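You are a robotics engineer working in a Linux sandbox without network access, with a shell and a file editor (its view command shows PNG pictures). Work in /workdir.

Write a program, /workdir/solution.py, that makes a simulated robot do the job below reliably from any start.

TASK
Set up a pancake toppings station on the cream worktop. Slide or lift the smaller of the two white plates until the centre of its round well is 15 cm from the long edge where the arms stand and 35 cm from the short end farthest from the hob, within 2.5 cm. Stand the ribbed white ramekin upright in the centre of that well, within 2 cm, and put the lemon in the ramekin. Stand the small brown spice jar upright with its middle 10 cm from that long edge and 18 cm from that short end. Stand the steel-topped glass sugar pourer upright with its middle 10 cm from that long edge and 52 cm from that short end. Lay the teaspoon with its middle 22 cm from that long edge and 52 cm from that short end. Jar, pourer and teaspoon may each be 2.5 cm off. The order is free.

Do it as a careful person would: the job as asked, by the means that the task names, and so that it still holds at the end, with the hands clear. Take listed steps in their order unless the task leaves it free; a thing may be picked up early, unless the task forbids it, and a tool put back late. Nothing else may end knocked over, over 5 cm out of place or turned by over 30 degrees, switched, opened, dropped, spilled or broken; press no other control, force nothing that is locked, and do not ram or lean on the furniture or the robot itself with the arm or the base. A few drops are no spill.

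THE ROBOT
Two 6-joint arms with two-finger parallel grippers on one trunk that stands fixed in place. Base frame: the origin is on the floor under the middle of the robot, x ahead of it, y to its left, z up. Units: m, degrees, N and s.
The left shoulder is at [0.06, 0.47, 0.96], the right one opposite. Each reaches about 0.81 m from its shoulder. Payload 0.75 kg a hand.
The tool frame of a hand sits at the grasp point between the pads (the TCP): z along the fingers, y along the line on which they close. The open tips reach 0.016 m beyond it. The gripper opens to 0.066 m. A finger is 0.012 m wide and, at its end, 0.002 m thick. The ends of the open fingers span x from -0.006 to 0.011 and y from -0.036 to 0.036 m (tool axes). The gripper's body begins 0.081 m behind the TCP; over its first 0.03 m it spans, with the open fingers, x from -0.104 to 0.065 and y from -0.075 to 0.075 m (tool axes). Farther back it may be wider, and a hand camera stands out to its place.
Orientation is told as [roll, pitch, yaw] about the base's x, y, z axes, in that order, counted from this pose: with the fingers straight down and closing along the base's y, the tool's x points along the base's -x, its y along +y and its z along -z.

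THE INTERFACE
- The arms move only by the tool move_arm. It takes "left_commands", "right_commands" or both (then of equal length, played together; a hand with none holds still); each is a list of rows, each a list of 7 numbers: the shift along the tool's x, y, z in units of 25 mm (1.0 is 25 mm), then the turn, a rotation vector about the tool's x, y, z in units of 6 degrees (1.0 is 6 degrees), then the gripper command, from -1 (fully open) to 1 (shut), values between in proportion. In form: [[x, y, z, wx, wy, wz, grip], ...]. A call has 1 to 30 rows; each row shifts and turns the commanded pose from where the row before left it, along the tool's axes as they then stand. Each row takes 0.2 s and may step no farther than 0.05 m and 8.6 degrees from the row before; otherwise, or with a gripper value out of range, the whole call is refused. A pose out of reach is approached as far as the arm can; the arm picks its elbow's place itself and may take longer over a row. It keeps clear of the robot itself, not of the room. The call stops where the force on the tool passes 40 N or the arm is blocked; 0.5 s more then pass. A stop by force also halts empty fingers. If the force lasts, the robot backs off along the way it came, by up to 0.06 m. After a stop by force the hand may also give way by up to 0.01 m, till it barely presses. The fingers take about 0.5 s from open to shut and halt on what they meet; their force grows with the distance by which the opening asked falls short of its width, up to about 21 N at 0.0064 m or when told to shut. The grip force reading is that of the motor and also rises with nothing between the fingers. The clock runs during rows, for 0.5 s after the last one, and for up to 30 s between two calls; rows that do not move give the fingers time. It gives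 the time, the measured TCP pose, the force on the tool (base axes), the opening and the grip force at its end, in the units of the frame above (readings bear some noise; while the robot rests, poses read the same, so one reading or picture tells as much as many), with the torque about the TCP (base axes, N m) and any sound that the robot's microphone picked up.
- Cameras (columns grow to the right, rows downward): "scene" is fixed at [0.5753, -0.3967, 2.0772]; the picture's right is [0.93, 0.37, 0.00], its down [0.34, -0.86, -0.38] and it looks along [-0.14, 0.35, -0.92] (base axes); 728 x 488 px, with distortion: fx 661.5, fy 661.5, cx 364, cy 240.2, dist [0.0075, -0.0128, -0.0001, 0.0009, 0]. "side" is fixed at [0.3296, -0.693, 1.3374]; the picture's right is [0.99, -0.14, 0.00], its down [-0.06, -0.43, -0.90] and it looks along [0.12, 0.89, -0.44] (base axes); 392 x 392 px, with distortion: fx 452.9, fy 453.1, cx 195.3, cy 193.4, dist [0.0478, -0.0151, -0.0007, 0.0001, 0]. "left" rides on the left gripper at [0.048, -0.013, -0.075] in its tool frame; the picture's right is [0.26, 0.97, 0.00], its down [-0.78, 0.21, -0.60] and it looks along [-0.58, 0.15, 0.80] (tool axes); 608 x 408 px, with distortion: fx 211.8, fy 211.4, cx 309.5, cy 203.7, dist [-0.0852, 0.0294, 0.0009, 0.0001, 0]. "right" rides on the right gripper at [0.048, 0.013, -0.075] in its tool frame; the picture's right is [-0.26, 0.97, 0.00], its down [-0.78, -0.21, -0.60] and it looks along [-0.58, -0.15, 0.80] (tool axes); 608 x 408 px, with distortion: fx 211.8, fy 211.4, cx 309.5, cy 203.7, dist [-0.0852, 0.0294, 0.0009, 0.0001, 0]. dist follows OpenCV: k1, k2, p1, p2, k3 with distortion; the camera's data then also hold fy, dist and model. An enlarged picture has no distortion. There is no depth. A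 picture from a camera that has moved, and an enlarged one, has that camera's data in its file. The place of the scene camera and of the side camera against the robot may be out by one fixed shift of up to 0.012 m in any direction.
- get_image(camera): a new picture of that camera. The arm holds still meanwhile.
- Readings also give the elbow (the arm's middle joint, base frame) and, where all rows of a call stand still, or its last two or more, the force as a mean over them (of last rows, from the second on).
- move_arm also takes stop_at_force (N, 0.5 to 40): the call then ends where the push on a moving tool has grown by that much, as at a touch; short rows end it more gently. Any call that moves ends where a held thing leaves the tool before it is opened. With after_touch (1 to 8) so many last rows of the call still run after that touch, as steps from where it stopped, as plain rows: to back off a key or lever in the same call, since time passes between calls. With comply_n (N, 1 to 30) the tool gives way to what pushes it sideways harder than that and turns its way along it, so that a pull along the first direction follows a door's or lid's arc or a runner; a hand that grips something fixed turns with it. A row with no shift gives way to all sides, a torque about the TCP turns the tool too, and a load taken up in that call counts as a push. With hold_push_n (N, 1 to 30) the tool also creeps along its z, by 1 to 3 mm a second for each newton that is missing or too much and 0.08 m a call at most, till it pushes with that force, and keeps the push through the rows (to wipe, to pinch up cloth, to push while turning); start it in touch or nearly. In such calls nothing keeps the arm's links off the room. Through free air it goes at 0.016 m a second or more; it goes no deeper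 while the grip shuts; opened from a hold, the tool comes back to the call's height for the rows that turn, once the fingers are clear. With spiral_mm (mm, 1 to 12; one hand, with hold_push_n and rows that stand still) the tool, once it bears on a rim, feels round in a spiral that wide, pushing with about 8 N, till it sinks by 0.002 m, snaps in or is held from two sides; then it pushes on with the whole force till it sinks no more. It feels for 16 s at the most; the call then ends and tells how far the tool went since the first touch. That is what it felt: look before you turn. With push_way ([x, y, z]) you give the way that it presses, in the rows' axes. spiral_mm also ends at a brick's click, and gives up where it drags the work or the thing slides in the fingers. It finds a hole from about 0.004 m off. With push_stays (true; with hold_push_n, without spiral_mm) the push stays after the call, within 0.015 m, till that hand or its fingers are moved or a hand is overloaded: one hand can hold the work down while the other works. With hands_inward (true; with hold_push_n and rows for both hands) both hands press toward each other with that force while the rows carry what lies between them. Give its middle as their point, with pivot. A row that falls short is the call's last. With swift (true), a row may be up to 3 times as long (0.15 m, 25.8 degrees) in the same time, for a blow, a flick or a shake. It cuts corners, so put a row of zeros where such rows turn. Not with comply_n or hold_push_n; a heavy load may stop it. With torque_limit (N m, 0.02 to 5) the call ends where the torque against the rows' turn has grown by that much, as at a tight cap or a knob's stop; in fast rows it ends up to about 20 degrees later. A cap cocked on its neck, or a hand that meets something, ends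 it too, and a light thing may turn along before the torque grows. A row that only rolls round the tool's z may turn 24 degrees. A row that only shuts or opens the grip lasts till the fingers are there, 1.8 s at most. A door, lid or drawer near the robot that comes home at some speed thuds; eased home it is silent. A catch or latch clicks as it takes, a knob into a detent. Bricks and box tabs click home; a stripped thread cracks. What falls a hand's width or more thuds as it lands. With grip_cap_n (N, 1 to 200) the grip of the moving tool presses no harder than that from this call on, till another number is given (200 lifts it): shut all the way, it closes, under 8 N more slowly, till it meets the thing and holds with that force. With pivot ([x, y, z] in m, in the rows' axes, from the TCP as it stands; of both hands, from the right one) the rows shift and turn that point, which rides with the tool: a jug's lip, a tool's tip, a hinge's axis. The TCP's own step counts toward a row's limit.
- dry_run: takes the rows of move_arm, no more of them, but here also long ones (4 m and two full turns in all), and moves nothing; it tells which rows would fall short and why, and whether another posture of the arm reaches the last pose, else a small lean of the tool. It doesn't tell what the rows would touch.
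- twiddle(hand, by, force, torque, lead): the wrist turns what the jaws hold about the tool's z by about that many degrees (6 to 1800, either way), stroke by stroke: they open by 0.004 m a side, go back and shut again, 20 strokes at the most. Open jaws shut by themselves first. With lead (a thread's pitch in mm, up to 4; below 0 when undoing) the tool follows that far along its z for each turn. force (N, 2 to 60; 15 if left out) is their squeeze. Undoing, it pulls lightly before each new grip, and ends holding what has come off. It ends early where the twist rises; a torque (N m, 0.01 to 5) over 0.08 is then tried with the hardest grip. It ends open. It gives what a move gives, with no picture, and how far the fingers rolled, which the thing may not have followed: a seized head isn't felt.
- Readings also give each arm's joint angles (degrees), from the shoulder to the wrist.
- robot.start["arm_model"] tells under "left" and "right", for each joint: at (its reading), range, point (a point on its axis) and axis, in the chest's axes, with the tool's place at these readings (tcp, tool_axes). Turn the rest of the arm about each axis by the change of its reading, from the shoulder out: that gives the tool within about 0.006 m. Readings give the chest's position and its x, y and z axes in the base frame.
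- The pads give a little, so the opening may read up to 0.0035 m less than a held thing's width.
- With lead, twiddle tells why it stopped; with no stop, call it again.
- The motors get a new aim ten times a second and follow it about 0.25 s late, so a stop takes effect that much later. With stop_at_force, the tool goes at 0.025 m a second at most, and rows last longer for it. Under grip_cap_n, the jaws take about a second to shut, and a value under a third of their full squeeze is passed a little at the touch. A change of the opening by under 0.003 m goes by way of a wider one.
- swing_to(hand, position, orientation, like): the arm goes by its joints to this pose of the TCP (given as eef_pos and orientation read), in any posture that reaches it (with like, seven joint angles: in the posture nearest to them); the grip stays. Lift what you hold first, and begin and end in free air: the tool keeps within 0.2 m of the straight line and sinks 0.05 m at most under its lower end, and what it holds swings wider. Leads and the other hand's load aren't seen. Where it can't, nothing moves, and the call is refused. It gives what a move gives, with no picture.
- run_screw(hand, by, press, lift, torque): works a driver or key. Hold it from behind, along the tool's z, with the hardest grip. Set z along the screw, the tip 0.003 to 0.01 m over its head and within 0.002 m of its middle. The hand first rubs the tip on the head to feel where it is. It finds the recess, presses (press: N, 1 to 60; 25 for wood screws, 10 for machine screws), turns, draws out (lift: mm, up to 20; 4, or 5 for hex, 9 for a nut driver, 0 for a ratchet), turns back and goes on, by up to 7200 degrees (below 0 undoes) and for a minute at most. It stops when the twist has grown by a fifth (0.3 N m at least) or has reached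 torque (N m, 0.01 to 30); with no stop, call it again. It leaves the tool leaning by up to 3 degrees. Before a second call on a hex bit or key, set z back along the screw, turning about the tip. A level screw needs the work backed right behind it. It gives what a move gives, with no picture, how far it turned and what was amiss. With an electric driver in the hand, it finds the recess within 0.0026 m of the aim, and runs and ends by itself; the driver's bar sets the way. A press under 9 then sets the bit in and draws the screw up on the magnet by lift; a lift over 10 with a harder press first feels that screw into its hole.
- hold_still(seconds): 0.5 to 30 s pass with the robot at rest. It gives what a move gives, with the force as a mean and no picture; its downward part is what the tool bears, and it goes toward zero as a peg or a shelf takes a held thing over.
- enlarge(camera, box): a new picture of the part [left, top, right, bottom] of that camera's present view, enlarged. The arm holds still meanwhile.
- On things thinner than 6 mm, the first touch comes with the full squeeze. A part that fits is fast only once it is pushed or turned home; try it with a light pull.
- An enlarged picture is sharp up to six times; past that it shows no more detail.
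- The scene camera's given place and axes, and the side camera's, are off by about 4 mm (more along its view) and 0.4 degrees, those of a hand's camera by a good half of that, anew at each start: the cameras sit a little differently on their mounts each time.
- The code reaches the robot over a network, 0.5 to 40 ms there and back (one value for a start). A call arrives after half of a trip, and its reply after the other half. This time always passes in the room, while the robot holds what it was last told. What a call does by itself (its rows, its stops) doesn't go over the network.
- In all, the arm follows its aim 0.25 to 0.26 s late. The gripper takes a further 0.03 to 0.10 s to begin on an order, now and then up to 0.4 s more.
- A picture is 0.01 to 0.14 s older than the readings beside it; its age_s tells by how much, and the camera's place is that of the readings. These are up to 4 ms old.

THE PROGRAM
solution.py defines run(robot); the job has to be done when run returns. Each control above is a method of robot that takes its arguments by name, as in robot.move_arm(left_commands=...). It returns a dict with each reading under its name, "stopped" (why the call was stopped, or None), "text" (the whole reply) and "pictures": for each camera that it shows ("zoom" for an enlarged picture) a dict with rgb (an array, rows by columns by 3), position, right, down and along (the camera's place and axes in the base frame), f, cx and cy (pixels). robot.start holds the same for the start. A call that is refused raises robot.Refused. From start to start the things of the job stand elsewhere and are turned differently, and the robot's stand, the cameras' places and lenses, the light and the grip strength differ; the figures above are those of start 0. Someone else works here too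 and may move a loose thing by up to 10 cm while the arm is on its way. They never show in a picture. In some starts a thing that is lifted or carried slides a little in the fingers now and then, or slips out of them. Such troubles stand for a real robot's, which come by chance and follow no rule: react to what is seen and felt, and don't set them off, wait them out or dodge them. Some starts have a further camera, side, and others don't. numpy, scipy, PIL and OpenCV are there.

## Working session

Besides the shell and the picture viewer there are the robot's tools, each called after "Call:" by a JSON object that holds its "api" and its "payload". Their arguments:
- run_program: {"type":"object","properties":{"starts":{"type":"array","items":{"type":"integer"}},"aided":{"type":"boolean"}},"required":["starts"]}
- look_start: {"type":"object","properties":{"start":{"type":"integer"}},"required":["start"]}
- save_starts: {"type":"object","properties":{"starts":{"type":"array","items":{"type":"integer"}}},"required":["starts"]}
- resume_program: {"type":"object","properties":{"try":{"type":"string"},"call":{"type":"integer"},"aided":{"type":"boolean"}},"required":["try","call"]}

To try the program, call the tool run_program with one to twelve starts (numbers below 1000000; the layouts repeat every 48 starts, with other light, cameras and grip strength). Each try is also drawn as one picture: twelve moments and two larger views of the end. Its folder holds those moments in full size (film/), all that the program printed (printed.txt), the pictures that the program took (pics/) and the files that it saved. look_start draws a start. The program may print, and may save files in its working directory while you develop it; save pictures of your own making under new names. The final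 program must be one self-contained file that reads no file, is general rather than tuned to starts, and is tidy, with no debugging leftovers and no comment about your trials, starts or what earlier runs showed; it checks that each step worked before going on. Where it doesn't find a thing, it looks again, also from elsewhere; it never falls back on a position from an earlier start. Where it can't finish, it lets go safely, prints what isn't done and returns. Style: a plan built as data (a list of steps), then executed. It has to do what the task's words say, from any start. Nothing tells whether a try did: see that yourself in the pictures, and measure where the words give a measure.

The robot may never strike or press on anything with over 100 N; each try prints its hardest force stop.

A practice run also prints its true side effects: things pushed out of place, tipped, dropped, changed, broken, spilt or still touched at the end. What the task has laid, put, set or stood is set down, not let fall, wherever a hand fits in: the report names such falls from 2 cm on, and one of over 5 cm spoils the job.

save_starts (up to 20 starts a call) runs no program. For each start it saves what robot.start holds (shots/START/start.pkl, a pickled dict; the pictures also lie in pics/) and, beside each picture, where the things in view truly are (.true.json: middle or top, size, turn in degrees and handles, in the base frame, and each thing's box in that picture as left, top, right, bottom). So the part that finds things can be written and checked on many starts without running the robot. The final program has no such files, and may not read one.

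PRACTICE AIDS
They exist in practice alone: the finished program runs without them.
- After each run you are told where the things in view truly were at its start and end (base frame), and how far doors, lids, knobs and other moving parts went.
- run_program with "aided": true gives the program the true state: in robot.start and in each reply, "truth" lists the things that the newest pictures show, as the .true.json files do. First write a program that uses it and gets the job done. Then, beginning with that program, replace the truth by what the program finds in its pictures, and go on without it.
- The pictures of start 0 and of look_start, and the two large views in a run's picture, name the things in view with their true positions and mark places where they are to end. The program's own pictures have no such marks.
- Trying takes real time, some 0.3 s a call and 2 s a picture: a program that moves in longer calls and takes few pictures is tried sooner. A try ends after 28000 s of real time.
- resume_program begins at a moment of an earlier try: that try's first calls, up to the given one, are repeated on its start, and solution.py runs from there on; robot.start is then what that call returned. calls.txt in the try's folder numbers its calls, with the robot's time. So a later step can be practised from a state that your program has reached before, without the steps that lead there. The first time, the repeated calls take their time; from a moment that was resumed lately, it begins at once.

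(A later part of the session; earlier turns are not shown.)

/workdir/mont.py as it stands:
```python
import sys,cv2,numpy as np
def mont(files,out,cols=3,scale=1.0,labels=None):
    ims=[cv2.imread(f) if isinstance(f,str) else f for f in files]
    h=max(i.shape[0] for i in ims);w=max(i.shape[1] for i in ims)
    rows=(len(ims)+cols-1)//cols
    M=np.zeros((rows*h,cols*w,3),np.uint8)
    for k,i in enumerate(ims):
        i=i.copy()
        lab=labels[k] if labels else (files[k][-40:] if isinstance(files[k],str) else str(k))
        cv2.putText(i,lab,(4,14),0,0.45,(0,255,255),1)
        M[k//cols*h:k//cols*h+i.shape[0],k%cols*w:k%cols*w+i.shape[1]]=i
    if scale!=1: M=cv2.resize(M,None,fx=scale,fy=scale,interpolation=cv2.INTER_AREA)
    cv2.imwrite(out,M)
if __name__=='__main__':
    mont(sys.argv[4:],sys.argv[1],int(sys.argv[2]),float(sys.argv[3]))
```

```bash
cd /workdir && ls runs/003_start0 runs/003_start0/pics runs/003_start0/film; cat runs/003_start0/printed.txt | cut -c1-600 | sed -n '1p;3,70p'; head -20 runs/003_start0/calls.txt
```

```text
runs/003_start0:
calls.txt
film
film.png
pics
printed.txt
solution.py

runs/003_start0/film:
00_0s.png
01_0s.png
02_5s.png
03_5s.png
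04_5s.png
05_5s.png
06_10s.png
07_10s.png
08_10s.png
09_10s.png
10_13s.png
11_13s.png

runs/003_start0/pics:
000_left.json
000_left.png
000_right.json
000_right.png
000_scene.json
000_scene.png
000_side.json
000_side.png
001_zoom.json
001_zoom.png
002_zoom.json
002_zoom.png
003_zoom.json
003_zoom.png
004_zoom.json
004_zoom.png
005_zoom.json
005_zoom.png
006_zoom.json
006_zoom.png
007_zoom.json
007_zoom.png
008_zoom.json
008_zoom.png
009_zoom.json
009_zoom.png
010_zoom.json
010_zoom.png
011_zoom.json
011_zoom.png
012_zoom.json
012_zoom.png
['Refused', 'start']
side plate [118, 160, 240, 282] {'position': array([ 0.3296, -0.693 ,  1.3374]), 'right': array([ 0.9908, -0.135 ,  0.    ]), 'down': array([-0.0589, -0.4324, -0.8997]), 'along': array([ 0.1215,  0.8915, -0.4364]), 'f': 1456.7, 'cx': 248.2, 'cy': 107.5, 'age_s': 0.091, 'rgb': (392, 392, 3)}
ramekin [194, 267, 269, 342] {'position': array([ 0.3296, -0.693 ,  1.3374]), 'right': array([ 0.9908, -0.135 ,  0.    ]), 'down': array([-0.0589, -0.4324, -0.8997]), 'along': array([ 0.1215,  0.8915, -0.4364]), 'f': 2372.4, 'cx': 6.7, 'cy': -383.8, 'age_s': 0.101, 'rgb': (392, 392, 3)}
spice jar [271, 284, 367, 380] {'position': array([ 0.3296, -0.693 ,  1.3374]), 'right': array([ 0.9908, -0.135 ,  0.    ]), 'down': array([-0.0589, -0.4324, -0.8997]), 'along': array([ 0.1215,  0.8915, -0.4364]), 'f': 1864.3, 'cx': -309.1, 'cy': -370.0, 'age_s': 0.111, 'rgb': (392, 392, 3)}
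sugar pourer [200, 129, 272, 201] {'position': array([ 0.3296, -0.693 ,  1.3374]), 'right': array([ 0.9908, -0.135 ,  0.    ]), 'down': array([-0.0589, -0.4324, -0.8997]), 'along': array([ 0.1215,  0.8915, -0.4364]), 'f': 2468.9, 'cx': -25.8, 'cy': 350.5, 'age_s': 0.121, 'rgb': (392, 392, 3)}
lemon [299, 238, 362, 301] {'position': array([ 0.3296, -0.693 ,  1.3374]), 'right': array([ 0.9908, -0.135 ,  0.    ]), 'down': array([-0.0589, -0.4324, -0.8997]), 'along': array([ 0.1215,  0.8915, -0.4364]), 'f': 2830.3, 'cx': -643.9, 'cy': -277.3, 'age_s': 0.098, 'rgb': (392, 392, 3)}
teaspoon [234, 187, 322, 275] {'position': array([ 0.3296, -0.693 ,  1.3374]), 'right': array([ 0.9908, -0.135 ,  0.    ]), 'down': array([-0.0589, -0.4324, -0.8997]), 'along': array([ 0.1215,  0.8915, -0.4364]), 'f': 2021.2, 'cx': -172.0, 'cy': 28.6, 'age_s': 0.108, 'rgb': (392, 392, 3)}
side plate [324, 144, 452, 273] {'position': array([ 0.5753, -0.3967,  2.0772]), 'right': array([0.928 , 0.3726, 0.    ]), 'down': array([ 0.3446, -0.8583, -0.3803]), 'along': array([-0.1417,  0.3529, -0.9249]), 'f': 2489.0, 'cx': 273.7, 'cy': 361.9, 'age_s': 0.096, 'rgb': (485, 728, 3)}
ramekin [325, 319, 388, 382] {'position': array([ 0.5753, -0.3967,  2.0772]), 'right': array([0.928 , 0.3726, 0.    ]), 'down': array([ 0.3446, -0.8583, -0.3803]), 'along': array([-0.1417,  0.3529, -0.9249]), 'f': 5101.7, 'cx': 422.0, 'cy': -608.0, 'age_s': 0.092, 'rgb': (485, 728, 3)}
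spice jar [349, 386, 424, 461] {'position': array([ 0.5753, -0.3967,  2.0772]), 'right': array([0.928 , 0.3726, 0.    ]), 'down': array([ 0.3446, -0.8583, -0.3803]), 'along': array([-0.1417,  0.3529, -0.9249]), 'f': 4283.2, 'cx': 218.5, 'cy': -943.5, 'age_s': 0.102, 'rgb': (485, 728, 3)}
sugar pourer [447, 114, 535, 201] {'position': array([ 0.5753, -0.3967,  2.0772]), 'right': array([0.928 , 0.3726, 0.    ]), 'down': array([ 0.3446, -0.8583, -0.3803]), 'along': array([-0.1417,  0.3529, -0.9249]), 'f': 3691.1, 'cx': -344.1, 'cy': 703.6, 'age_s': 0.122, 'rgb': (485, 728, 3)}
lemon [435, 327, 494, 387] {'position': array([ 0.5753, -0.3967,  2.0772]), 'right': array([0.928 , 0.3726, 0.    ]), 'down': array([ 0.3446, -0.8583, -0.3803]), 'along': array([-0.1417,  0.3529, -0.9249]), 'f': 5354.1, 'cx': -448.8, 'cy': -702.1, 'age_s': 0.109, 'rgb': (485, 728, 3)}
teaspoon [425, 225, 518, 318] {'position': array([ 0.5753, -0.3967,  2.0772]), 'right': array([0.928 , 0.3726, 0.    ]), 'down': array([ 0.3446, -0.8583, -0.3803]), 'along': array([-0.1417,  0.3529, -0.9249]), 'f': 3455.4, 'cx': -197.2, 'cy': 79.1, 'age_s': 0.119, 'rgb': (485, 728, 3)}
5.22 times; it has an f, cx and cy of its own dict_keys(['stopped', 'text', '5.22 times; it has an f, cx and cy of its own', 'truth', 'pictures'])
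0.9 [0.2787, -0.08, 1.0818] [-0.6, 0.4, 0.1] [4.8, 9.4, 8.7]
1.6 [0.2787, -0.08, 1.0817] [-0.6, 0.4, 0.1] [4.9, 8.9, 6.6]
2.3 [0.2787, -0.08, 1.0816] [-0.6, 0.4, 0.1] [3.6, 8.5, 6.0]
t: 2.3
left_eef_pos: [0.3155, 0.1618, 1.0822]
left_orientation: [0.5, 0.4, -0.1]
left_contact_force: [2.0, -1.9, 2.2]
left_mean force: [2.0, -2.42, 2.81]
left_ft_torque: [0.0, 0.13, -0.02]
left_gripper_width: 0.0659
left_gripper_force: 0.1
left_joint angles: [50.4, 8.8, 0.0, 74.6, 0.0, 97.3, 50.2]
left_elbow: [0.127, 0.389, 1.247]
right_eef_pos: [0.2787, -0.08, 1.0816]
right_orientation: [-0.6, 0.4, 0.1]
right_contact_force: [3.6, 8.5, 6.0]
right_mean force: [4.78, 8.54, 6.55]
right_ft_torque: [-0.39, 0.1, -0.03]
right_gripper_width: 0.0659
right_gripper_force: 0.0
right_joint angles: [60.7, 19.2, 0.0, 59.7, 0.1, 101.8, 60.6]
right_elbow: [0.1361, -0.335, 1.2241]
right joints allow a turn about the tool's z of: [110.0, -230.0]
chest position: [-0.0, 0.0001, 0.96]
chest axes: [[1.0, 0.0, 0.0], [0.0, 1.0, 0.0], [0.0, 0.0, 1.0]] dict_keys([])
3.0 [0.279, -0.0802, 1.0816] [-0.6, 0.4, 0.1] [-4.5, -4.6, -3.0]
3.7 [0.2811, -0.0814, 1.0817] [-0.5, 0.4, 0.0] [-9.5, -14.8, -10.2]
4.5 [0.283, -0.0815, 1.0832] [-0.3, 0.2, 0.0] [-11.1, -16.7, -12.2]
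5.2 [0.2848, -0.082, 1.0844] [-0.1, 0.1, 0.0] [-11.6, -20.0, -13.4]
5.9 [0.2859, -0.0823, 1.0847] [0.0, 0.1, 0.0] [-12.9, -18.0, -12.6]
6.6 [0.2875, -0.0812, 1.0853] [0.0, 0.1, 0.0] [-12.5, -19.7, -13.2]
8.2 [0.39, -0.0798, 1.0838] [0.0, 0.3, 0.0] [-9.3, -9.8, -4.5]
t: 8.2
left_eef_pos: [0.3154, 0.1618, 1.082]
left_orientation: [0.6, 0.4, -0.1]
left_contact_force: [2.3, -1.3, 0.6]
left_ft_torque: [0.0, 0.12, -0.02]
left_gripper_width: 0.0659
left_gripper_force: 0.0
left_joint angles: [50.4, 8.8, 0.0, 74.6, 0.0, 97.3, 50.2]
left_elbow: [0.127, 0.389, 1.247]
right_eef_pos: [0.39, -0.0798, 1.0838]
right_orientation: [0.0, 0.3, 0.0]
right_contact_force: [-9.3, -9.8, -4.5]
right_ft_torque: [0.28, -0.34, -0.09]
right_gripper_width: 0.0659
right_gripper_force: 0.1
right_joint angles: [49.7, 44.3, 0.0, 15.5, 0.2, 120.4, 49.8]
right_elbow: [0.2228, -0.2782, 1.1327]
right hand out of reach, approached as far as the arm can: row 5 (row 5: the arm is stretched; short by 0.024 m and 0.0 degrees)
right joints allow a turn about the tool's z of: [120.0, -220.0]
chest position: [-0.0, 0.0001, 0.96]
chest axes: [[1.0, 0.0, 0.0], [0.0, 1.0, 0.0], [0.0, 0.0, 1.0]]
8.9 [0.3902, -0.0797, 1.084] [0.0, 0.2, 0.0] [-8.9, -9.1, -4.2]
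9.6 [0.3902, -0.0797, 1.084] [0.0, 0.2, 0.0] [-7.7, -9.1, -4.4]
1 0.0 s enlarge
2 0.0 s enlarge
3 0.1 s enlarge
4 0.1 s enlarge
5 0.1 s enlarge
6 0.1 s enlarge
7 0.1 s enlarge
8 0.1 s enlarge
9 0.1 s enlarge
10 0.1 s enlarge
11 0.2 s enlarge
12 0.2 s enlarge
13 0.9 s move_arm
14 1.6 s move_arm
15 2.3 s move_arm
16 3.0 s move_arm
17 3.7 s move_arm
18 4.5 s move_arm
19 5.2 s move_arm
20 5.9 s move_arm
```

```bash
cd /workdir && python3 mont.py v/m1.png 3 1 runs/003_start0/pics/00[1-6]_zoom.png;  python3 mont.py v/m2.png 3 0.7 runs/003_start0/pics/00[7-9]_zoom.png runs/003_start0/pics/01*_zoom.png
```

```text
(no output)
```

View /workdir/v/m1.png

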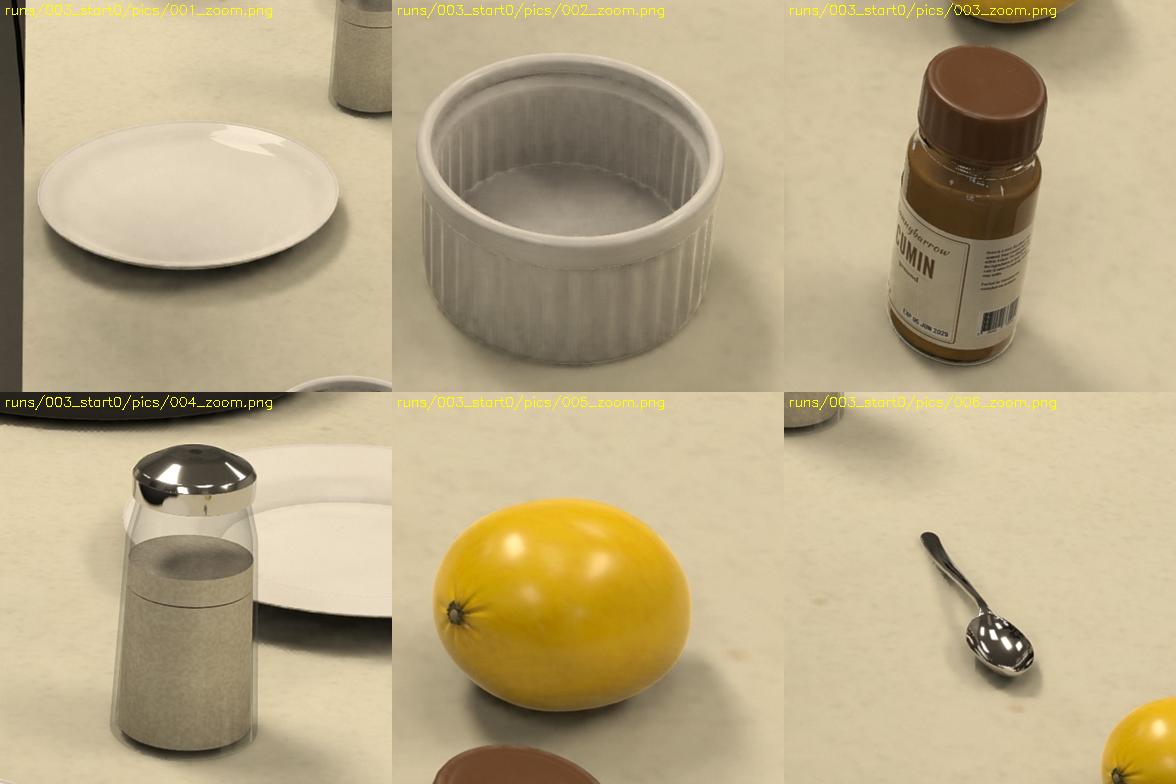

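View /workdir/v/m2.png

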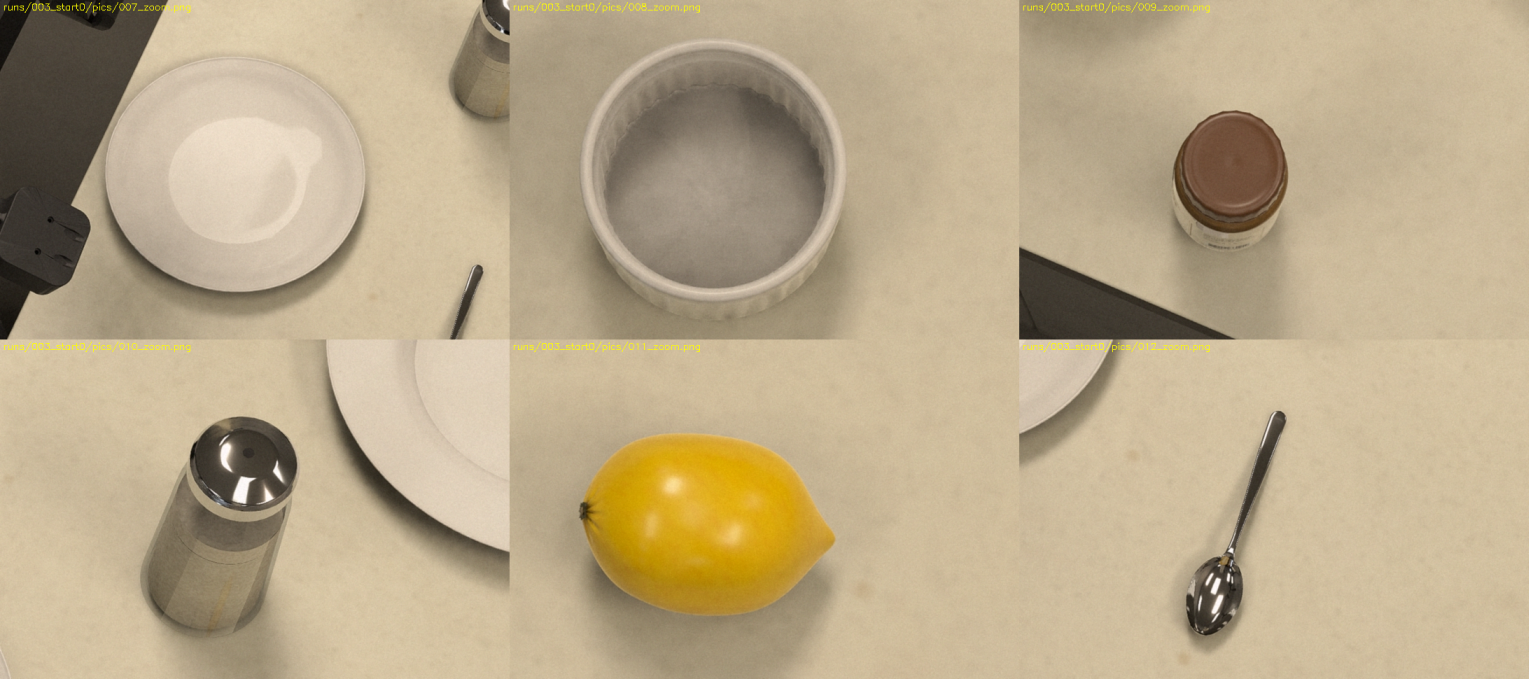

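View /workdir/runs/003_start0/film.png

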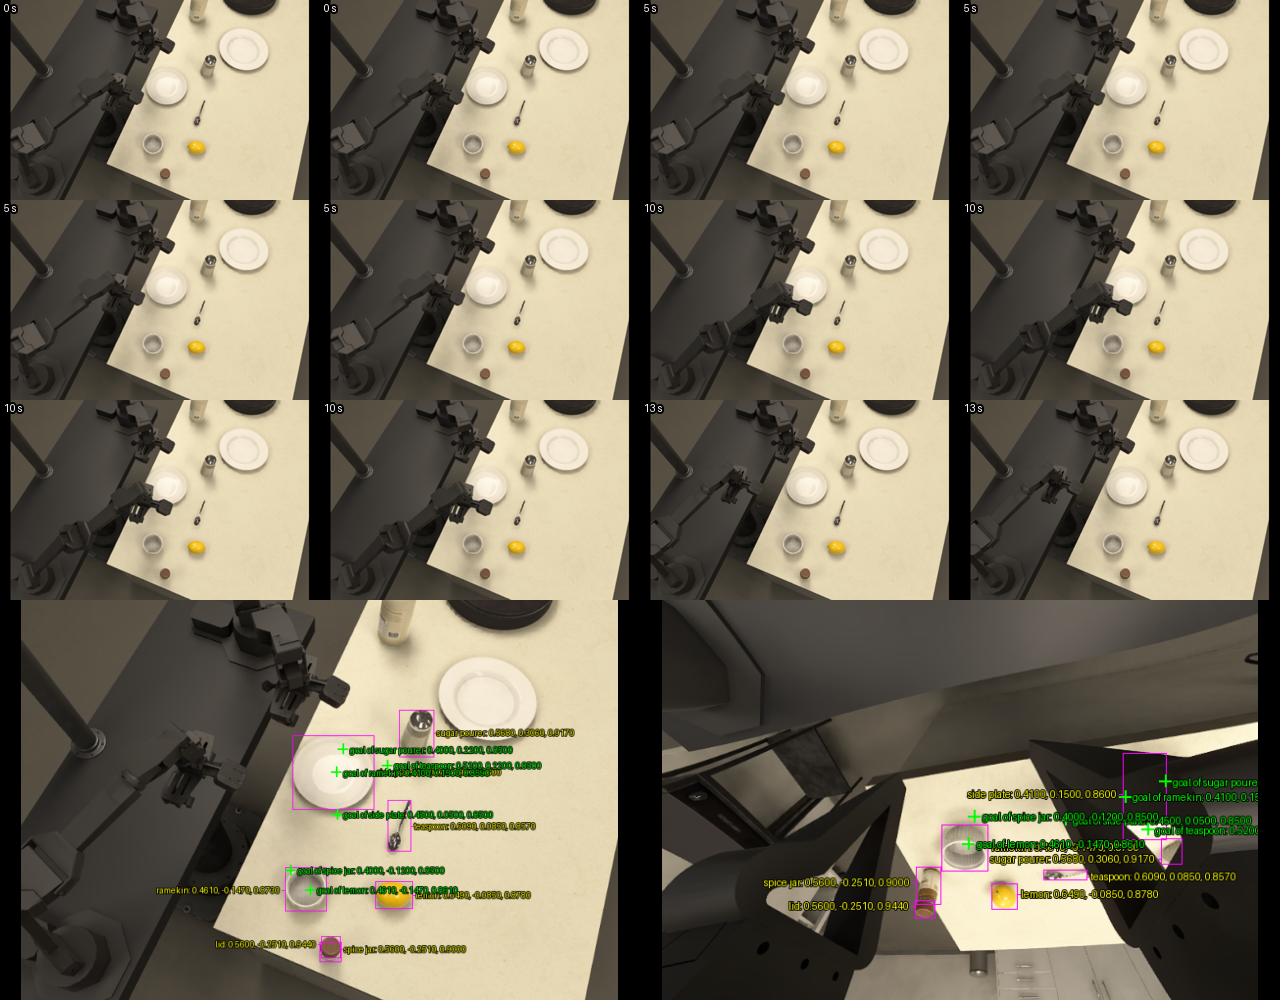

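```bash
cd /workdir && mkdir -p dev && cat > dev/base0.py <<'E'
import numpy as np, pickle, time, cv2
from scipy.spatial.transform import Rotation as Rot
R0=np.diag([-1.,1,-1])
def pose(r,h):
    return np.array(r[h+'_eef_pos']), Rot.from_euler('xyz',r[h+'_orientation'],degrees=True).as_matrix()@R0
def tool(az,tilt,roll=0):
    return Rot.from_euler('z',az,degrees=True).as_matrix()@Rot.from_euler('y',-tilt,degrees=True).as_matrix()@R0@Rot.from_euler('z',roll,degrees=True).as_matrix()
SH={'left':np.array([.06,.47,.96]),'right':np.array([.06,-.47,.96])}
def radial(h,p): return np.degrees(np.arctan2(p[1]-SH[h][1],p[0]-SH[h][0]))
def rows_to(p,R,p1,R1,g,step=0.03,ang=7):
    rv=Rot.from_matrix(R.T@R1).as_rotvec()
    n=int(max(1,np.ceil(np.linalg.norm(p1-p)/step),np.ceil(np.degrees(np.linalg.norm(rv))/ang)))
    out=[]
    for i in range(n):
        Ri=R@Rot.from_rotvec(rv*i/n).as_matrix()
        out.append([*(Ri.T@(p1-p)/n/0.025),*(np.degrees(rv)/n/6),g])
    return [[float(x) for x in r] for r in out]
class Rb:
    def __init__(s,robot):
        s.robot=robot; s.r=robot.start; s.cmd={h:pose(s.r,h) for h in SH}; s.g={h:-1 for h in SH}; s.log=[]; s.pics=[]
    def go(s,h,p,R=None,g=None,step=0.03,ang=7,**kw):
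        if g is not None: s.g[h]=g
        if R is None: R=s.cmd[h][1]
        p=np.array(p,float)
        rows=rows_to(*s.cmd[h],p,R,s.g[h],step,ang)
        s.cmd[h]=(p,R)
        for i in range(0,len(rows),30):
            s.r=s.robot.move_arm(**{h+'_commands':rows[i:i+30]},**kw)
            if s.r['stopped'] or 'out of reach' in s.r['text']:
                print('STOP',s.r['stopped'],[l for l in s.r['text'].split('\n') if 'reach' in l]); s.cmd[h]=pose(s.r,h); break
        pm,Rm=pose(s.r,h)
        print(h,'t',s.r['t'],'cmd',p.round(4),'err mm',((pm-p)*1000).round(1),'deg',np.degrees(Rot.from_matrix(Rm@R.T).as_rotvec()).round(1),'F',s.r[h+'_contact_force'],'w',s.r[h+'_gripper_width'],s.r[h+'_gripper_force'],'q',s.r[h+'_joint angles'])
        s.log.append(dict(h=h,cmd=(p,R),r={k:v for k,v in s.r.items() if k!='pictures'}))
        return s.r
    def grip(s,h,g,**kw):
        return s.go(h,*s.cmd[h],g,**kw)
    def pic(s,cam,box=None,tag=''):
        r=s.robot.get_image(camera=cam) if box is None else s.robot.enlarge(camera=cam,box=[int(b) for b in box])
        P=dict(r['pictures'][cam if box is None else 'zoom']); P.update(cam=cam,zoom=box is not None,tag=tag,truth=r.get('truth'),r={k:v for k,v in s.r.items() if k not in('pictures',)})
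        s.pics.append(P); return P
    def zoom(s,cam,c,size,tag=''):
        P=s.robot.start['pictures'][cam]
        d=np.array(c)-P['position']; z=d@P['along']
        u=P['cx']+P['f']*d@P['right']/z; v=P['cy']+P['f']*d@P['down']/z; k=size/2*P['f']/z
        H,W=P['rgb'].shape[:2]
        return s.pic(cam,[max(0,u-k),max(0,v-k),min(W,u+k),min(H,v+k)],tag)
    def truth(s):
        return {t['name']:t for t in s.r['truth']}
    def save(s):
        pickle.dump(dict(log=s.log,pics=s.pics,start=dict(s.robot.start)),open('data.pkl','wb'))
E
cat > dev/e1.py <<'E'
def run(robot):
    b=Rb(robot)
    rng=np.random.default_rng(0)
    for h,sg in (('right',-1),('left',1)):
        for (x,y,z,tilt,roll) in [(0.35,0.2,1.08,20,0),(0.45,0.2,1.06,20,0),(0.45,0.2,1.06,45,0),(0.6,0.2,1.06,45,0),(0.6,0.2,1.06,45,40),(0.6,0.2,1.06,45,-40),(0.55,0.05,1.06,50,0),(0.42,0.12,1.06,20,60),(0.42,0.12,1.06,20,-60),(0.40,0.2,1.06,0,0)]:
            p=np.array([x,y*sg,z])
            b.go(h,p,tool(radial(h,p),tilt,roll)); b.pic(h)
        if h=='right' and abs(robot.start['pictures']['scene']['position'][0]-0.5753)<1e-3:
            for az in (0,90):
                b.go(h,[0.45,-0.2,0.99],tool(az,0)); b.zoom('side',[0.45,-0.2,1.07],0.3);b.zoom('side',[0.45,-0.2,1.01],0.1)
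            b.grip(h,1); b.zoom('side',[0.45,-0.2,1.01],0.1); b.pic(h); b.grip(h,0); b.pic(h); b.grip(h,-1); b.pic(h)
            b.go(h,[0.45,-0.2,1.08])
        p=np.array([0.2,0.2*sg,1.1]); b.go(h,p,tool(radial(h,p),0))
    b.pic('scene')
    print(b.pics[0]['truth'])
    b.save()
E
cat dev/base0.py dev/e1.py > solution.py
```

```text
(no output)
```

Call:
{"api": "run_program", "payload": {"starts": [0,1,5,8], "aided": true}}

```text
start 0: the program ran to its end; ended at 58 s after 57 calls; force stops 0; side effects: none; picture: runs/004_start0/film.png
truly, at the start (base frame, m): side plate middle [0.41, 0.15, 0.86], turned 180.0 degrees; island worktop top [0.68, 0.5, 0.85], turned 180.0 degrees; ramekin middle [0.461, -0.147, 0.873], turned 164.0 degrees; spice jar middle [0.56, -0.251, 0.9], turned -72.0 degrees; sugar pourer middle [0.568, 0.306, 0.917], turned 97.0 degrees; lemon middle [0.649, -0.085, 0.878], turned -161.0 degrees; teaspoon middle [0.609, 0.085, 0.857], turned -90.0 degrees; lid middle [0.56, -0.251, 0.944], turned -72.0 degrees
truly, at the end (base frame, m): side plate middle [0.41, 0.15, 0.86], turned 180.0 degrees; island worktop top [0.68, 0.5, 0.85], turned 180.0 degrees; ramekin middle [0.461, -0.147, 0.873], turned 164.0 degrees; spice jar middle [0.56, -0.251, 0.9], turned -72.0 degrees; sugar pourer middle [0.568, 0.306, 0.917], turned 97.0 degrees; lemon middle [0.649, -0.085, 0.878], turned -161.0 degrees; teaspoon middle [0.609, 0.085, 0.857], turned -90.0 degrees; lid middle [0.56, -0.251, 0.944], turned -72.0 degrees
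0.4, 70.4, -0.4]
left t 38.3 cmd [0.45 0.2  1.06] err mm [ 0.8 -1.1 -8. ] deg [ 0.7  1.5 -0.2] F [11.4, -10.2, 3.0] w 0.0659 0.1 q [34.5, -2.6, 0.0, 105.2, 0.9, 34.0, -0.8]
left t 40.0 cmd [0.6  0.2  1.06] err mm [-0.8 -1.6  1. ] deg [-0.3  0.2  0. ] F [-17.0, 9.4, -6.6] w 0.0659 0.0 q [26.7, 20.9, 0.0, 72.3, 0.3, 41.8, 0.0]
left t 41.7 cmd [0.6  0.2  1.06] err mm [-0.3 -0.8  0.3] deg [-0.5  0.4  0.2] F [3.8, -1.9, 4.5] w 0.0659 0.1 q [26.6, 21.1, 0.0, 72.1, 0.4, 42.0, -39.7]
left t 44.7 cmd [0.6  0.2  1.06] err mm [-0.2  0.  -2.4] deg [-0.   0.3 -0.2] F [-2.3, 1.0, -1.3] w 0.0659 0.0 q [26.5, 21.1, 0.0, 72.5, 0.6, 41.7, 39.4]
left t 46.8 cmd [0.55 0.05 1.06] err mm [-0.1  2.3  0.9] deg [-0.1  0.2  0.6] F [-16.2, 12.5, -4.8] w 0.0659 0.0 q [40.5, 27.5, 0.0, 64.3, -0.5, 38.4, 0.8]
left t 49.3 cmd [0.42 0.12 1.06] err mm [  4.7  -2.2 -10.2] deg [0.2 1.  0.4] F [15.6, -12.9, 3.5] w 0.0659 0.1 q [43.8, 16.4, 0.0, 72.1, 0.4, 72.4, -60.0]
left t 53.4 cmd [0.42 0.12 1.06] err mm [  0.6  -1.3 -12.2] deg [ 1.1  1.1 -0.1] F [14.2, -11.7, 4.3] w 0.0659 0.0 q [44.2, 16.1, 0.0, 72.9, 0.1, 72.6, 59.9]
left t 55.8 cmd [0.4  0.2  1.06] err mm [ 0.3 -2.7 -9.5] deg [0.4 1.  0.3] F [0.7, -1.3, -5.7] w 0.0659 0.0 q [38.6, 16.0, 0.0, 70.5, 0.3, 94.5, 0.3]
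left t 57.7 cmd [0.2 0.2 1.1] err mm [ 1.6 -1.8 -2. ] deg [ 0.  -0.1  0.2] F [6.3, -12.3, 4.9] w 0.0659 0.0 q [62.5, -9.7, 0.0, 93.5, -0.1, 96.2, 0.1]
[{'name': 'side plate', 'centre': [0.41, 0.15, 0.86], 'size': [0.2, 0.197, 0.02], 'yaw': 180.0, 'tilt': 0, 'foot_top_z': [0.85, 0.87]}, {'name': 'island worktop', 'top': [0.68, 0.5, 0.85], 'size': [0.72, 1.52], 'yaw': 180.0}, {'name': 'ramekin', 'centre': [0.461, -0.147, 0.873], 'size': [0.09, 0.088, 0.046], 'yaw': 164.0, 'tilt': 0, 'foot_top_z': [0.85, 0.896]}, {'name': 'spice jar', 'centre': [0.56, -0.251, 0.9], 'size': [0.043, 0.043, 0.1], 'yaw': -72.0, 'tilt': 0, 'foot_top_z': [0.85, 0.95]}, {'name': 'sugar pourer', 'centre': [0.568, 0.306, 0.917], 'size': [0.068, 0.068, 0.135], 'yaw': 97.0, 'tilt': 0, 'foot_top_z': [0.85, 0.985]}, {'name': 'lemon', 'centre': [0.649, -0.085, 0.878], 'size': [0.084, 0.058, 0.057], 'yaw': -161.0, 'tilt': 0, 'foot_top_z': [0.85, 0.907]}, {'name': 'teaspoon', 'centre': [0.609, 0.085, 0.857], 'size': [0.14, 0.029, 0.014], 'yaw': -90.0, 'tilt': 0, 'foot_top_z': [0.85, 0.864], 'handles': [[0.609, 0.104, 0.857]]}, {'name': 'lid', 'centre': [0.56, -0.251, 0.944], 'size': [0.039, 0.039, 0.018], 'yaw': -72.0, 'tilt': 0, 'foot_top_z': [0.935, 0.953]}]

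start 1: the program ran to its end; ended at 49 s after 43 calls; force stops 0; side effects: none; picture: runs/004_start1/film.png
truly, at the start (base frame, m): side plate middle [0.41, 0.1, 0.86], turned 180.0 degrees; island worktop top [0.68, 0.45, 0.85], turned 180.0 degrees; ramekin middle [0.356, -0.259, 0.873], turned -2.0 degrees; spice jar middle [0.52, -0.187, 0.9], turned -85.0 degrees; sugar pourer middle [0.662, 0.139, 0.917], turned -176.0 degrees; lemon middle [0.526, -0.284, 0.878], turned 46.0 degrees; teaspoon middle [0.556, 0.087, 0.857], turned -90.0 degrees; lid middle [0.52, -0.187, 0.944], turned -85.0 degrees
truly, at the end (base frame, m): side plate middle [0.41, 0.1, 0.86], turned 180.0 degrees; island worktop top [0.68, 0.45, 0.85], turned 180.0 degrees; ramekin middle [0.356, -0.259, 0.873], turned -2.0 degrees; spice jar middle [0.52, -0.187, 0.9], turned -85.0 degrees; sugar pourer middle [0.662, 0.139, 0.917], turned -176.0 degrees; lemon middle [0.526, -0.284, 0.878], turned 46.0 degrees; teaspoon middle [0.556, 0.087, 0.857], turned -90.0 degrees; lid middle [0.52, -0.187, 0.944], turned -85.0 degrees; batter bottle middle [0.405, 0.565, 0.956], turned 162.0 degrees
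, 81.6, 0.5, 70.1, -0.3]
left t 29.2 cmd [0.45 0.2  1.06] err mm [ 1.3 -1.2 -8.2] deg [ 0.3  1.5 -0.3] F [13.2, -10.2, 2.5] w 0.066 0.1 q [34.3, -2.6, 0.0, 105.3, 1.6, 33.8, -1.4]
left t 30.7 cmd [0.6  0.2  1.06] err mm [-2.6  1.2 -1.5] deg [-0.5  0.3 -0.3] F [-17.9, 8.5, -6.5] w 0.066 0.0 q [26.3, 20.4, 0.0, 73.5, 1.2, 41.2, -1.0]
left t 32.7 cmd [0.6  0.2  1.06] err mm [-0.5  1.2  1.5] deg [-0.7  0.3 -0.1] F [1.4, -1.7, 3.0] w 0.066 0.1 q [26.2, 20.8, 0.0, 72.4, 1.3, 41.8, -40.9]
left t 35.7 cmd [0.6  0.2  1.06] err mm [-0.6  1.1  0.8] deg [-0.5  0.4 -0.3] F [-2.7, 1.7, 1.3] w 0.066 0.0 q [26.2, 20.8, 0.0, 72.4, 1.5, 42.0, 38.8]
left t 37.9 cmd [0.55 0.05 1.06] err mm [-1.9  4.2  2.9] deg [-0.5  0.5  0.3] F [-18.3, 14.6, -7.0] w 0.066 0.0 q [40.3, 26.7, 0.0, 65.1, 0.8, 38.1, -0.2]
left t 40.4 cmd [0.42 0.12 1.06] err mm [  5.3  -1.5 -10.4] deg [-0.1  0.9  0.4] F [15.4, -13.8, 4.0] w 0.066 0.0 q [43.6, 16.1, 0.0, 72.7, 0.8, 71.8, -60.3]
left t 44.6 cmd [0.42 0.12 1.06] err mm [  1.4  -1.2 -10.6] deg [ 0.6  1.2 -0.4] F [4.2, -4.3, -2.4] w 0.066 0.1 q [44.0, 15.9, 0.0, 72.8, 0.6, 72.5, 59.4]
left t 47.1 cmd [0.4  0.2  1.06] err mm [-0.7 -0.5 -8. ] deg [0.1 1.3 0.4] F [-5.7, 3.8, -9.2] w 0.066 0.0 q [38.3, 15.7, 0.0, 70.7, 0.7, 94.8, 0.2]
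left t 49.0 cmd [0.2 0.2 1.1] err mm [ 3.1 -2.  -1.8] deg [-0.2  0.1  0.1] F [6.4, -12.2, 5.2] w 0.066 0.1 q [62.2, -9.6, 0.0, 93.4, 0.2, 96.1, -0.4]
[{'name': 'side plate', 'centre': [0.41, 0.1, 0.86], 'size': [0.2, 0.197, 0.02], 'yaw': 180.0, 'tilt': 0, 'foot_top_z': [0.85, 0.87]}, {'name': 'island worktop', 'top': [0.68, 0.45, 0.85], 'size': [0.72, 1.52], 'yaw': 180.0}, {'name': 'ramekin', 'centre': [0.356, -0.259, 0.873], 'size': [0.09, 0.088, 0.046], 'yaw': -2.0, 'tilt': 0, 'foot_top_z': [0.85, 0.896]}, {'name': 'spice jar', 'centre': [0.52, -0.187, 0.9], 'size': [0.043, 0.043, 0.1], 'yaw': -85.0, 'tilt': 0, 'foot_top_z': [0.85, 0.95]}, {'name': 'sugar pourer', 'centre': [0.662, 0.139, 0.917], 'size': [0.068, 0.068, 0.135], 'yaw': -176.0, 'tilt': 0, 'foot_top_z': [0.85, 0.985]}, {'name': 'lemon', 'centre': [0.526, -0.284, 0.878], 'size': [0.084, 0.058, 0.057], 'yaw': 46.0, 'tilt': 0, 'foot_top_z': [0.85, 0.907]}, {'name': 'teaspoon', 'centre': [0.556, 0.087, 0.857], 'size': [0.14, 0.029, 0.014], 'yaw': -90.0, 'tilt': 0, 'foot_top_z': [0.85, 0.864], 'handles': [[0.556, 0.106, 0.857]]}, {'name': 'lid', 'centre': [0.52, -0.187, 0.944], 'size': [0.039, 0.039, 0.018], 'yaw': -85.0, 'tilt': 0, 'foot_top_z': [0.935, 0.953]}]

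start 5: the program ran to its end; ended at 48 s after 43 calls; force stops 0; side effects: none; picture: runs/004_start5/film.png
truly, at the start (base frame, m): side plate middle [0.41, 0.1, 0.86], turned 180.0 degrees; island worktop top [0.68, 0.45, 0.85], turned 180.0 degrees; ramekin middle [0.382, -0.197, 0.873], turned -107.0 degrees; spice jar middle [0.501, -0.244, 0.9], turned 158.0 degrees; sugar pourer middle [0.502, 0.327, 0.917], turned -78.0 degrees; lemon middle [0.678, -0.222, 0.878], turned 3.0 degrees; teaspoon middle [0.611, 0.089, 0.857], turned -90.0 degrees; lid middle [0.501, -0.244, 0.944], turned 158.0 degrees
truly, at the end (base frame, m): side plate middle [0.41, 0.1, 0.86], turned 180.0 degrees; island worktop top [0.68, 0.45, 0.85], turned 180.0 degrees; ramekin middle [0.382, -0.197, 0.873], turned -107.0 degrees; spice jar middle [0.501, -0.244, 0.9], turned 158.0 degrees; sugar pourer middle [0.502, 0.327, 0.917], turned -78.0 degrees; lemon middle [0.678, -0.222, 0.878], turned 3.0 degrees; teaspoon middle [0.611, 0.089, 0.857], turned -90.0 degrees; lid middle [0.501, -0.244, 0.944], turned 158.0 degrees; bottle cap middle [0.405, 0.565, 1.056], turned 162.0 degrees; batter bottle middle [0.405, 0.565, 0.956], turned 162.0 degrees
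3, 8.6, 0.0, 80.8, 0.6, 70.5, -0.8]
left t 28.3 cmd [0.45 0.2  1.06] err mm [ 2.8  0.2 -7.3] deg [0.6 1.6 0.1] F [13.1, -7.4, 2.1] w 0.066 0.0 q [34.3, -2.5, 0.0, 104.8, 0.9, 34.4, -0.7]
left t 29.9 cmd [0.6  0.2  1.06] err mm [-1.4 -1.5 -0.1] deg [-0.4  0.3 -0.3] F [-16.7, 8.1, -6.1] w 0.066 0.1 q [26.6, 20.9, 0.0, 72.4, 0.9, 41.8, -0.6]
left t 31.6 cmd [0.6  0.2  1.06] err mm [ 0.4  0.1 -1.9] deg [-0.5  0.5  0.5] F [3.9, -1.6, 3.3] w 0.066 0.0 q [26.5, 21.2, 0.0, 72.3, 0.3, 41.8, -39.5]
left t 34.5 cmd [0.6  0.2  1.06] err mm [-0.1  0.2 -2.6] deg [-0.3  0.6 -0.1] F [-3.1, 1.4, -1.1] w 0.066 0.1 q [26.3, 21.2, 0.0, 72.3, 1.0, 41.9, 39.4]
left t 36.6 cmd [0.55 0.05 1.06] err mm [3.6 6.3 0. ] deg [-0.3  0.4  0.7] F [-16.1, 14.7, -6.5] w 0.066 0.0 q [39.8, 27.5, 0.0, 64.4, 0.7, 38.2, -0.4]
left t 39.2 cmd [0.42 0.12 1.06] err mm [  4.9  -2.5 -10.7] deg [0.3 1.3 0.8] F [15.6, -15.3, 5.2] w 0.066 0.1 q [43.8, 16.7, 0.0, 71.8, 0.5, 72.8, -59.6]
left t 43.3 cmd [0.42 0.12 1.06] err mm [  1.1  -1.1 -12.7] deg [ 0.9  1.2 -0.1] F [6.7, -6.5, -1.9] w 0.066 0.1 q [44.1, 16.0, 0.0, 73.1, 0.3, 72.4, 59.7]
left t 45.6 cmd [0.4  0.2  1.06] err mm [-0.2 -3.3 -9.1] deg [0.1 0.8 0.5] F [8.1, -6.4, 0.7] w 0.066 0.2 q [38.6, 15.8, 0.0, 70.7, 0.5, 94.2, 0.6]
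left t 47.5 cmd [0.2 0.2 1.1] err mm [ 1.6 -3.  -3.1] deg [0.3 0.1 0.3] F [7.6, -12.3, 5.5] w 0.066 0.0 q [62.6, -9.3, 0.0, 93.4, -0.1, 96.2, 0.2]
[{'name': 'side plate', 'centre': [0.41, 0.1, 0.86], 'size': [0.2, 0.197, 0.02], 'yaw': 180.0, 'tilt': 0, 'foot_top_z': [0.85, 0.87]}, {'name': 'island worktop', 'top': [0.68, 0.45, 0.85], 'size': [0.72, 1.52], 'yaw': 180.0}, {'name': 'ramekin', 'centre': [0.382, -0.197, 0.873], 'size': [0.09, 0.088, 0.046], 'yaw': -107.0, 'tilt': 0, 'foot_top_z': [0.85, 0.896]}, {'name': 'spice jar', 'centre': [0.501, -0.244, 0.9], 'size': [0.043, 0.043, 0.1], 'yaw': 158.0, 'tilt': 0, 'foot_top_z': [0.85, 0.95]}, {'name': 'sugar pourer', 'centre': [0.502, 0.327, 0.917], 'size': [0.068, 0.068, 0.135], 'yaw': -78.0, 'tilt': 0, 'foot_top_z': [0.85, 0.985]}, {'name': 'lemon', 'centre': [0.678, -0.222, 0.878], 'size': [0.084, 0.058, 0.057], 'yaw': 3.0, 'tilt': 0, 'foot_top_z': [0.85, 0.907]}, {'name': 'teaspoon', 'centre': [0.611, 0.089, 0.857], 'size': [0.14, 0.029, 0.014], 'yaw': -90.0, 'tilt': 0, 'foot_top_z': [0.85, 0.864], 'handles': [[0.611, 0.108, 0.857]]}, {'name': 'lid', 'centre': [0.501, -0.244, 0.944], 'size': [0.039, 0.039, 0.018], 'yaw': 158.0, 'tilt': 0, 'foot_top_z': [0.935, 0.953]}]

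start 8: the program ran to its end; ended at 49 s after 43 calls; force stops 0; side effects: none; picture: runs/004_start8/film.png
truly, at the start (base frame, m): side plate middle [0.41, 0.15, 0.86], turned 180.0 degrees; island worktop top [0.68, 0.5, 0.85], turned 180.0 degrees; ramekin middle [0.358, -0.185, 0.873], turned 113.0 degrees; spice jar middle [0.495, -0.166, 0.9], turned 6.0 degrees; sugar pourer middle [0.488, 0.305, 0.917], turned -157.0 degrees; lemon middle [0.622, -0.223, 0.878], turned -42.0 degrees; teaspoon middle [0.622, 0.138, 0.857], turned -90.0 degrees; lid middle [0.495, -0.166, 0.944], turned 6.0 degrees; bottle cap middle [0.405, 0.615, 1.056], turned 162.0 degrees
truly, at the end (base frame, m): side plate middle [0.41, 0.15, 0.86], turned 180.0 degrees; island worktop top [0.68, 0.5, 0.85], turned 180.0 degrees; ramekin middle [0.358, -0.185, 0.873], turned 113.0 degrees; spice jar middle [0.495, -0.166, 0.9], turned 6.0 degrees; sugar pourer middle [0.488, 0.305, 0.917], turned -157.0 degrees; lemon middle [0.622, -0.223, 0.878], turned -42.0 degrees; teaspoon middle [0.622, 0.138, 0.857], turned -90.0 degrees; lid middle [0.495, -0.166, 0.944], turned 6.0 degrees
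34.6, -2.5, 0.0, 105.4, 0.5, 33.7, -0.6]
left t 30.6 cmd [0.6  0.2  1.06] err mm [-3.9  0.1  0.4] deg [-0.4  0.2 -0.3] F [-19.7, 9.5, -7.7] w 0.066 0.1 q [26.6, 20.2, 0.0, 73.5, 0.7, 41.3, -0.4]
left t 32.4 cmd [0.6  0.2  1.06] err mm [-2.9  0.8  0.6] deg [-0.4  0.5  0. ] F [-15.1, 8.1, -4.8] w 0.066 0.1 q [26.5, 20.5, 0.0, 72.9, 0.7, 42.0, -40.1]
left t 35.4 cmd [0.6  0.2  1.06] err mm [-1.8  0.8  1.8] deg [-0.3  0.1 -0.1] F [-1.5, 2.7, 3.0] w 0.066 0.1 q [26.5, 20.5, 0.0, 72.7, 0.5, 41.7, 39.7]
left t 37.7 cmd [0.55 0.05 1.06] err mm [-0.8  2.5  1.4] deg [-0.1  0.1  0.4] F [-19.4, 16.5, -7.3] w 0.066 0.1 q [40.5, 27.3, 0.0, 64.6, -0.2, 38.3, 0.5]
left t 40.2 cmd [0.42 0.12 1.06] err mm [  3.6  -2.6 -11.9] deg [0.5 1.1 0.4] F [16.7, -15.8, 5.8] w 0.066 0.1 q [44.0, 16.4, 0.0, 72.4, 0.3, 72.2, -59.8]
left t 44.4 cmd [0.42 0.12 1.06] err mm [  1.5  -1.1 -12.1] deg [ 1.   1.  -0.2] F [6.4, -5.9, -0.6] w 0.066 0.1 q [44.1, 16.1, 0.0, 72.8, 0.1, 72.5, 59.6]
left t 46.8 cmd [0.4  0.2  1.06] err mm [-1.  -1.7 -8.8] deg [0.4 1.2 0.3] F [-7.0, 4.6, -10.5] w 0.066 0.1 q [38.5, 15.9, 0.0, 70.6, 0.4, 94.7, 0.3]
left t 48.9 cmd [0.2 0.2 1.1] err mm [ 2.1 -2.8 -3.4] deg [0.2 0.1 0.1] F [6.3, -12.3, 4.9] w 0.066 0.1 q [62.5, -9.4, 0.0, 93.5, 0.0, 96.1, 0.0]
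[{'name': 'side plate', 'centre': [0.41, 0.15, 0.86], 'size': [0.2, 0.197, 0.02], 'yaw': 180.0, 'tilt': 0, 'foot_top_z': [0.85, 0.87]}, {'name': 'island worktop', 'top': [0.68, 0.5, 0.85], 'size': [0.72, 1.52], 'yaw': 180.0}, {'name': 'ramekin', 'centre': [0.358, -0.185, 0.873], 'size': [0.09, 0.088, 0.046], 'yaw': 113.0, 'tilt': 0, 'foot_top_z': [0.85, 0.896]}, {'name': 'spice jar', 'centre': [0.495, -0.166, 0.9], 'size': [0.043, 0.043, 0.1], 'yaw': 6.0, 'tilt': 0, 'foot_top_z': [0.85, 0.95]}, {'name': 'sugar pourer', 'centre': [0.488, 0.305, 0.917], 'size': [0.068, 0.068, 0.135], 'yaw': -157.0, 'tilt': 0, 'foot_top_z': [0.85, 0.985]}, {'name': 'lemon', 'centre': [0.622, -0.223, 0.878], 'size': [0.084, 0.058, 0.057], 'yaw': -42.0, 'tilt': 0, 'foot_top_z': [0.85, 0.907]}, {'name': 'teaspoon', 'centre': [0.622, 0.138, 0.857], 'size': [0.14, 0.029, 0.014], 'yaw': -90.0, 'tilt': 0, 'foot_top_z': [0.85, 0.864], 'handles': [[0.622, 0.157, 0.857]]}, {'name': 'lid', 'centre': [0.495, -0.166, 0.944], 'size': [0.039, 0.039, 0.018], 'yaw': 6.0, 'tilt': 0, 'foot_top_z': [0.935, 0.953]}, {'name': 'bottle cap', 'centre': [0.405, 0.615, 1.056], 'size': [0.046, 0.046, 0.018], 'yaw': 162.0, 'tilt': 0, 'foot_top_z': [1.047, 1.065]}]
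```

```bash
cd /workdir && ls runs/004_start0 runs/004_start0/pics | tr '\n' ' '; python3 mont.py v/m1.png 3 1.3 runs/004_start0/pics/*_zoom.png;  python3 mont.py v/m2.png 3 0.9 $(ls runs/004_start0/pics/*_right.png | sed -n '2,14p' | sed -n '1,6p;8p;11,12p')
```

```text
runs/004_start0: calls.txt data.pkl film film.png pics printed.txt solution.py  runs/004_start0/pics: 000_left.json 000_left.png 000_right.json 000_right.png 000_scene.json 000_scene.png 000_side.json 000_side.png 002_right.json 002_right.png 004_right.json 004_right.png 006_right.json 006_right.png 009_right.json 009_right.png 011_right.json 011_right.png 013_right.json 013_right.png 016_right.json 016_right.png 018_right.json 018_right.png 021_right.json 021_right.png 023_right.json 023_right.png 025_zoom.json 025_zoom.png 026_zoom.json 026_zoom.png 029_zoom.json 029_zoom.png 030_zoom.json 030_zoom.png 032_zoom.json 032_zoom.png 033_right.json 033_right.png 035_right.json 035_right.png 037_right.json 037_right.png 042_left.json 042_left.png 044_left.json 044_left.png 046_left.json 046_left.png 049_left.json 049_left.png 051_left.json 051_left.png 053_left.json 053_left.png 056_left.json 056_left.png 058_left.json 058_left.png 061_left.json 061_left.png 063_left.json 063_left.png 065_scene.json 065_scene.png 
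```

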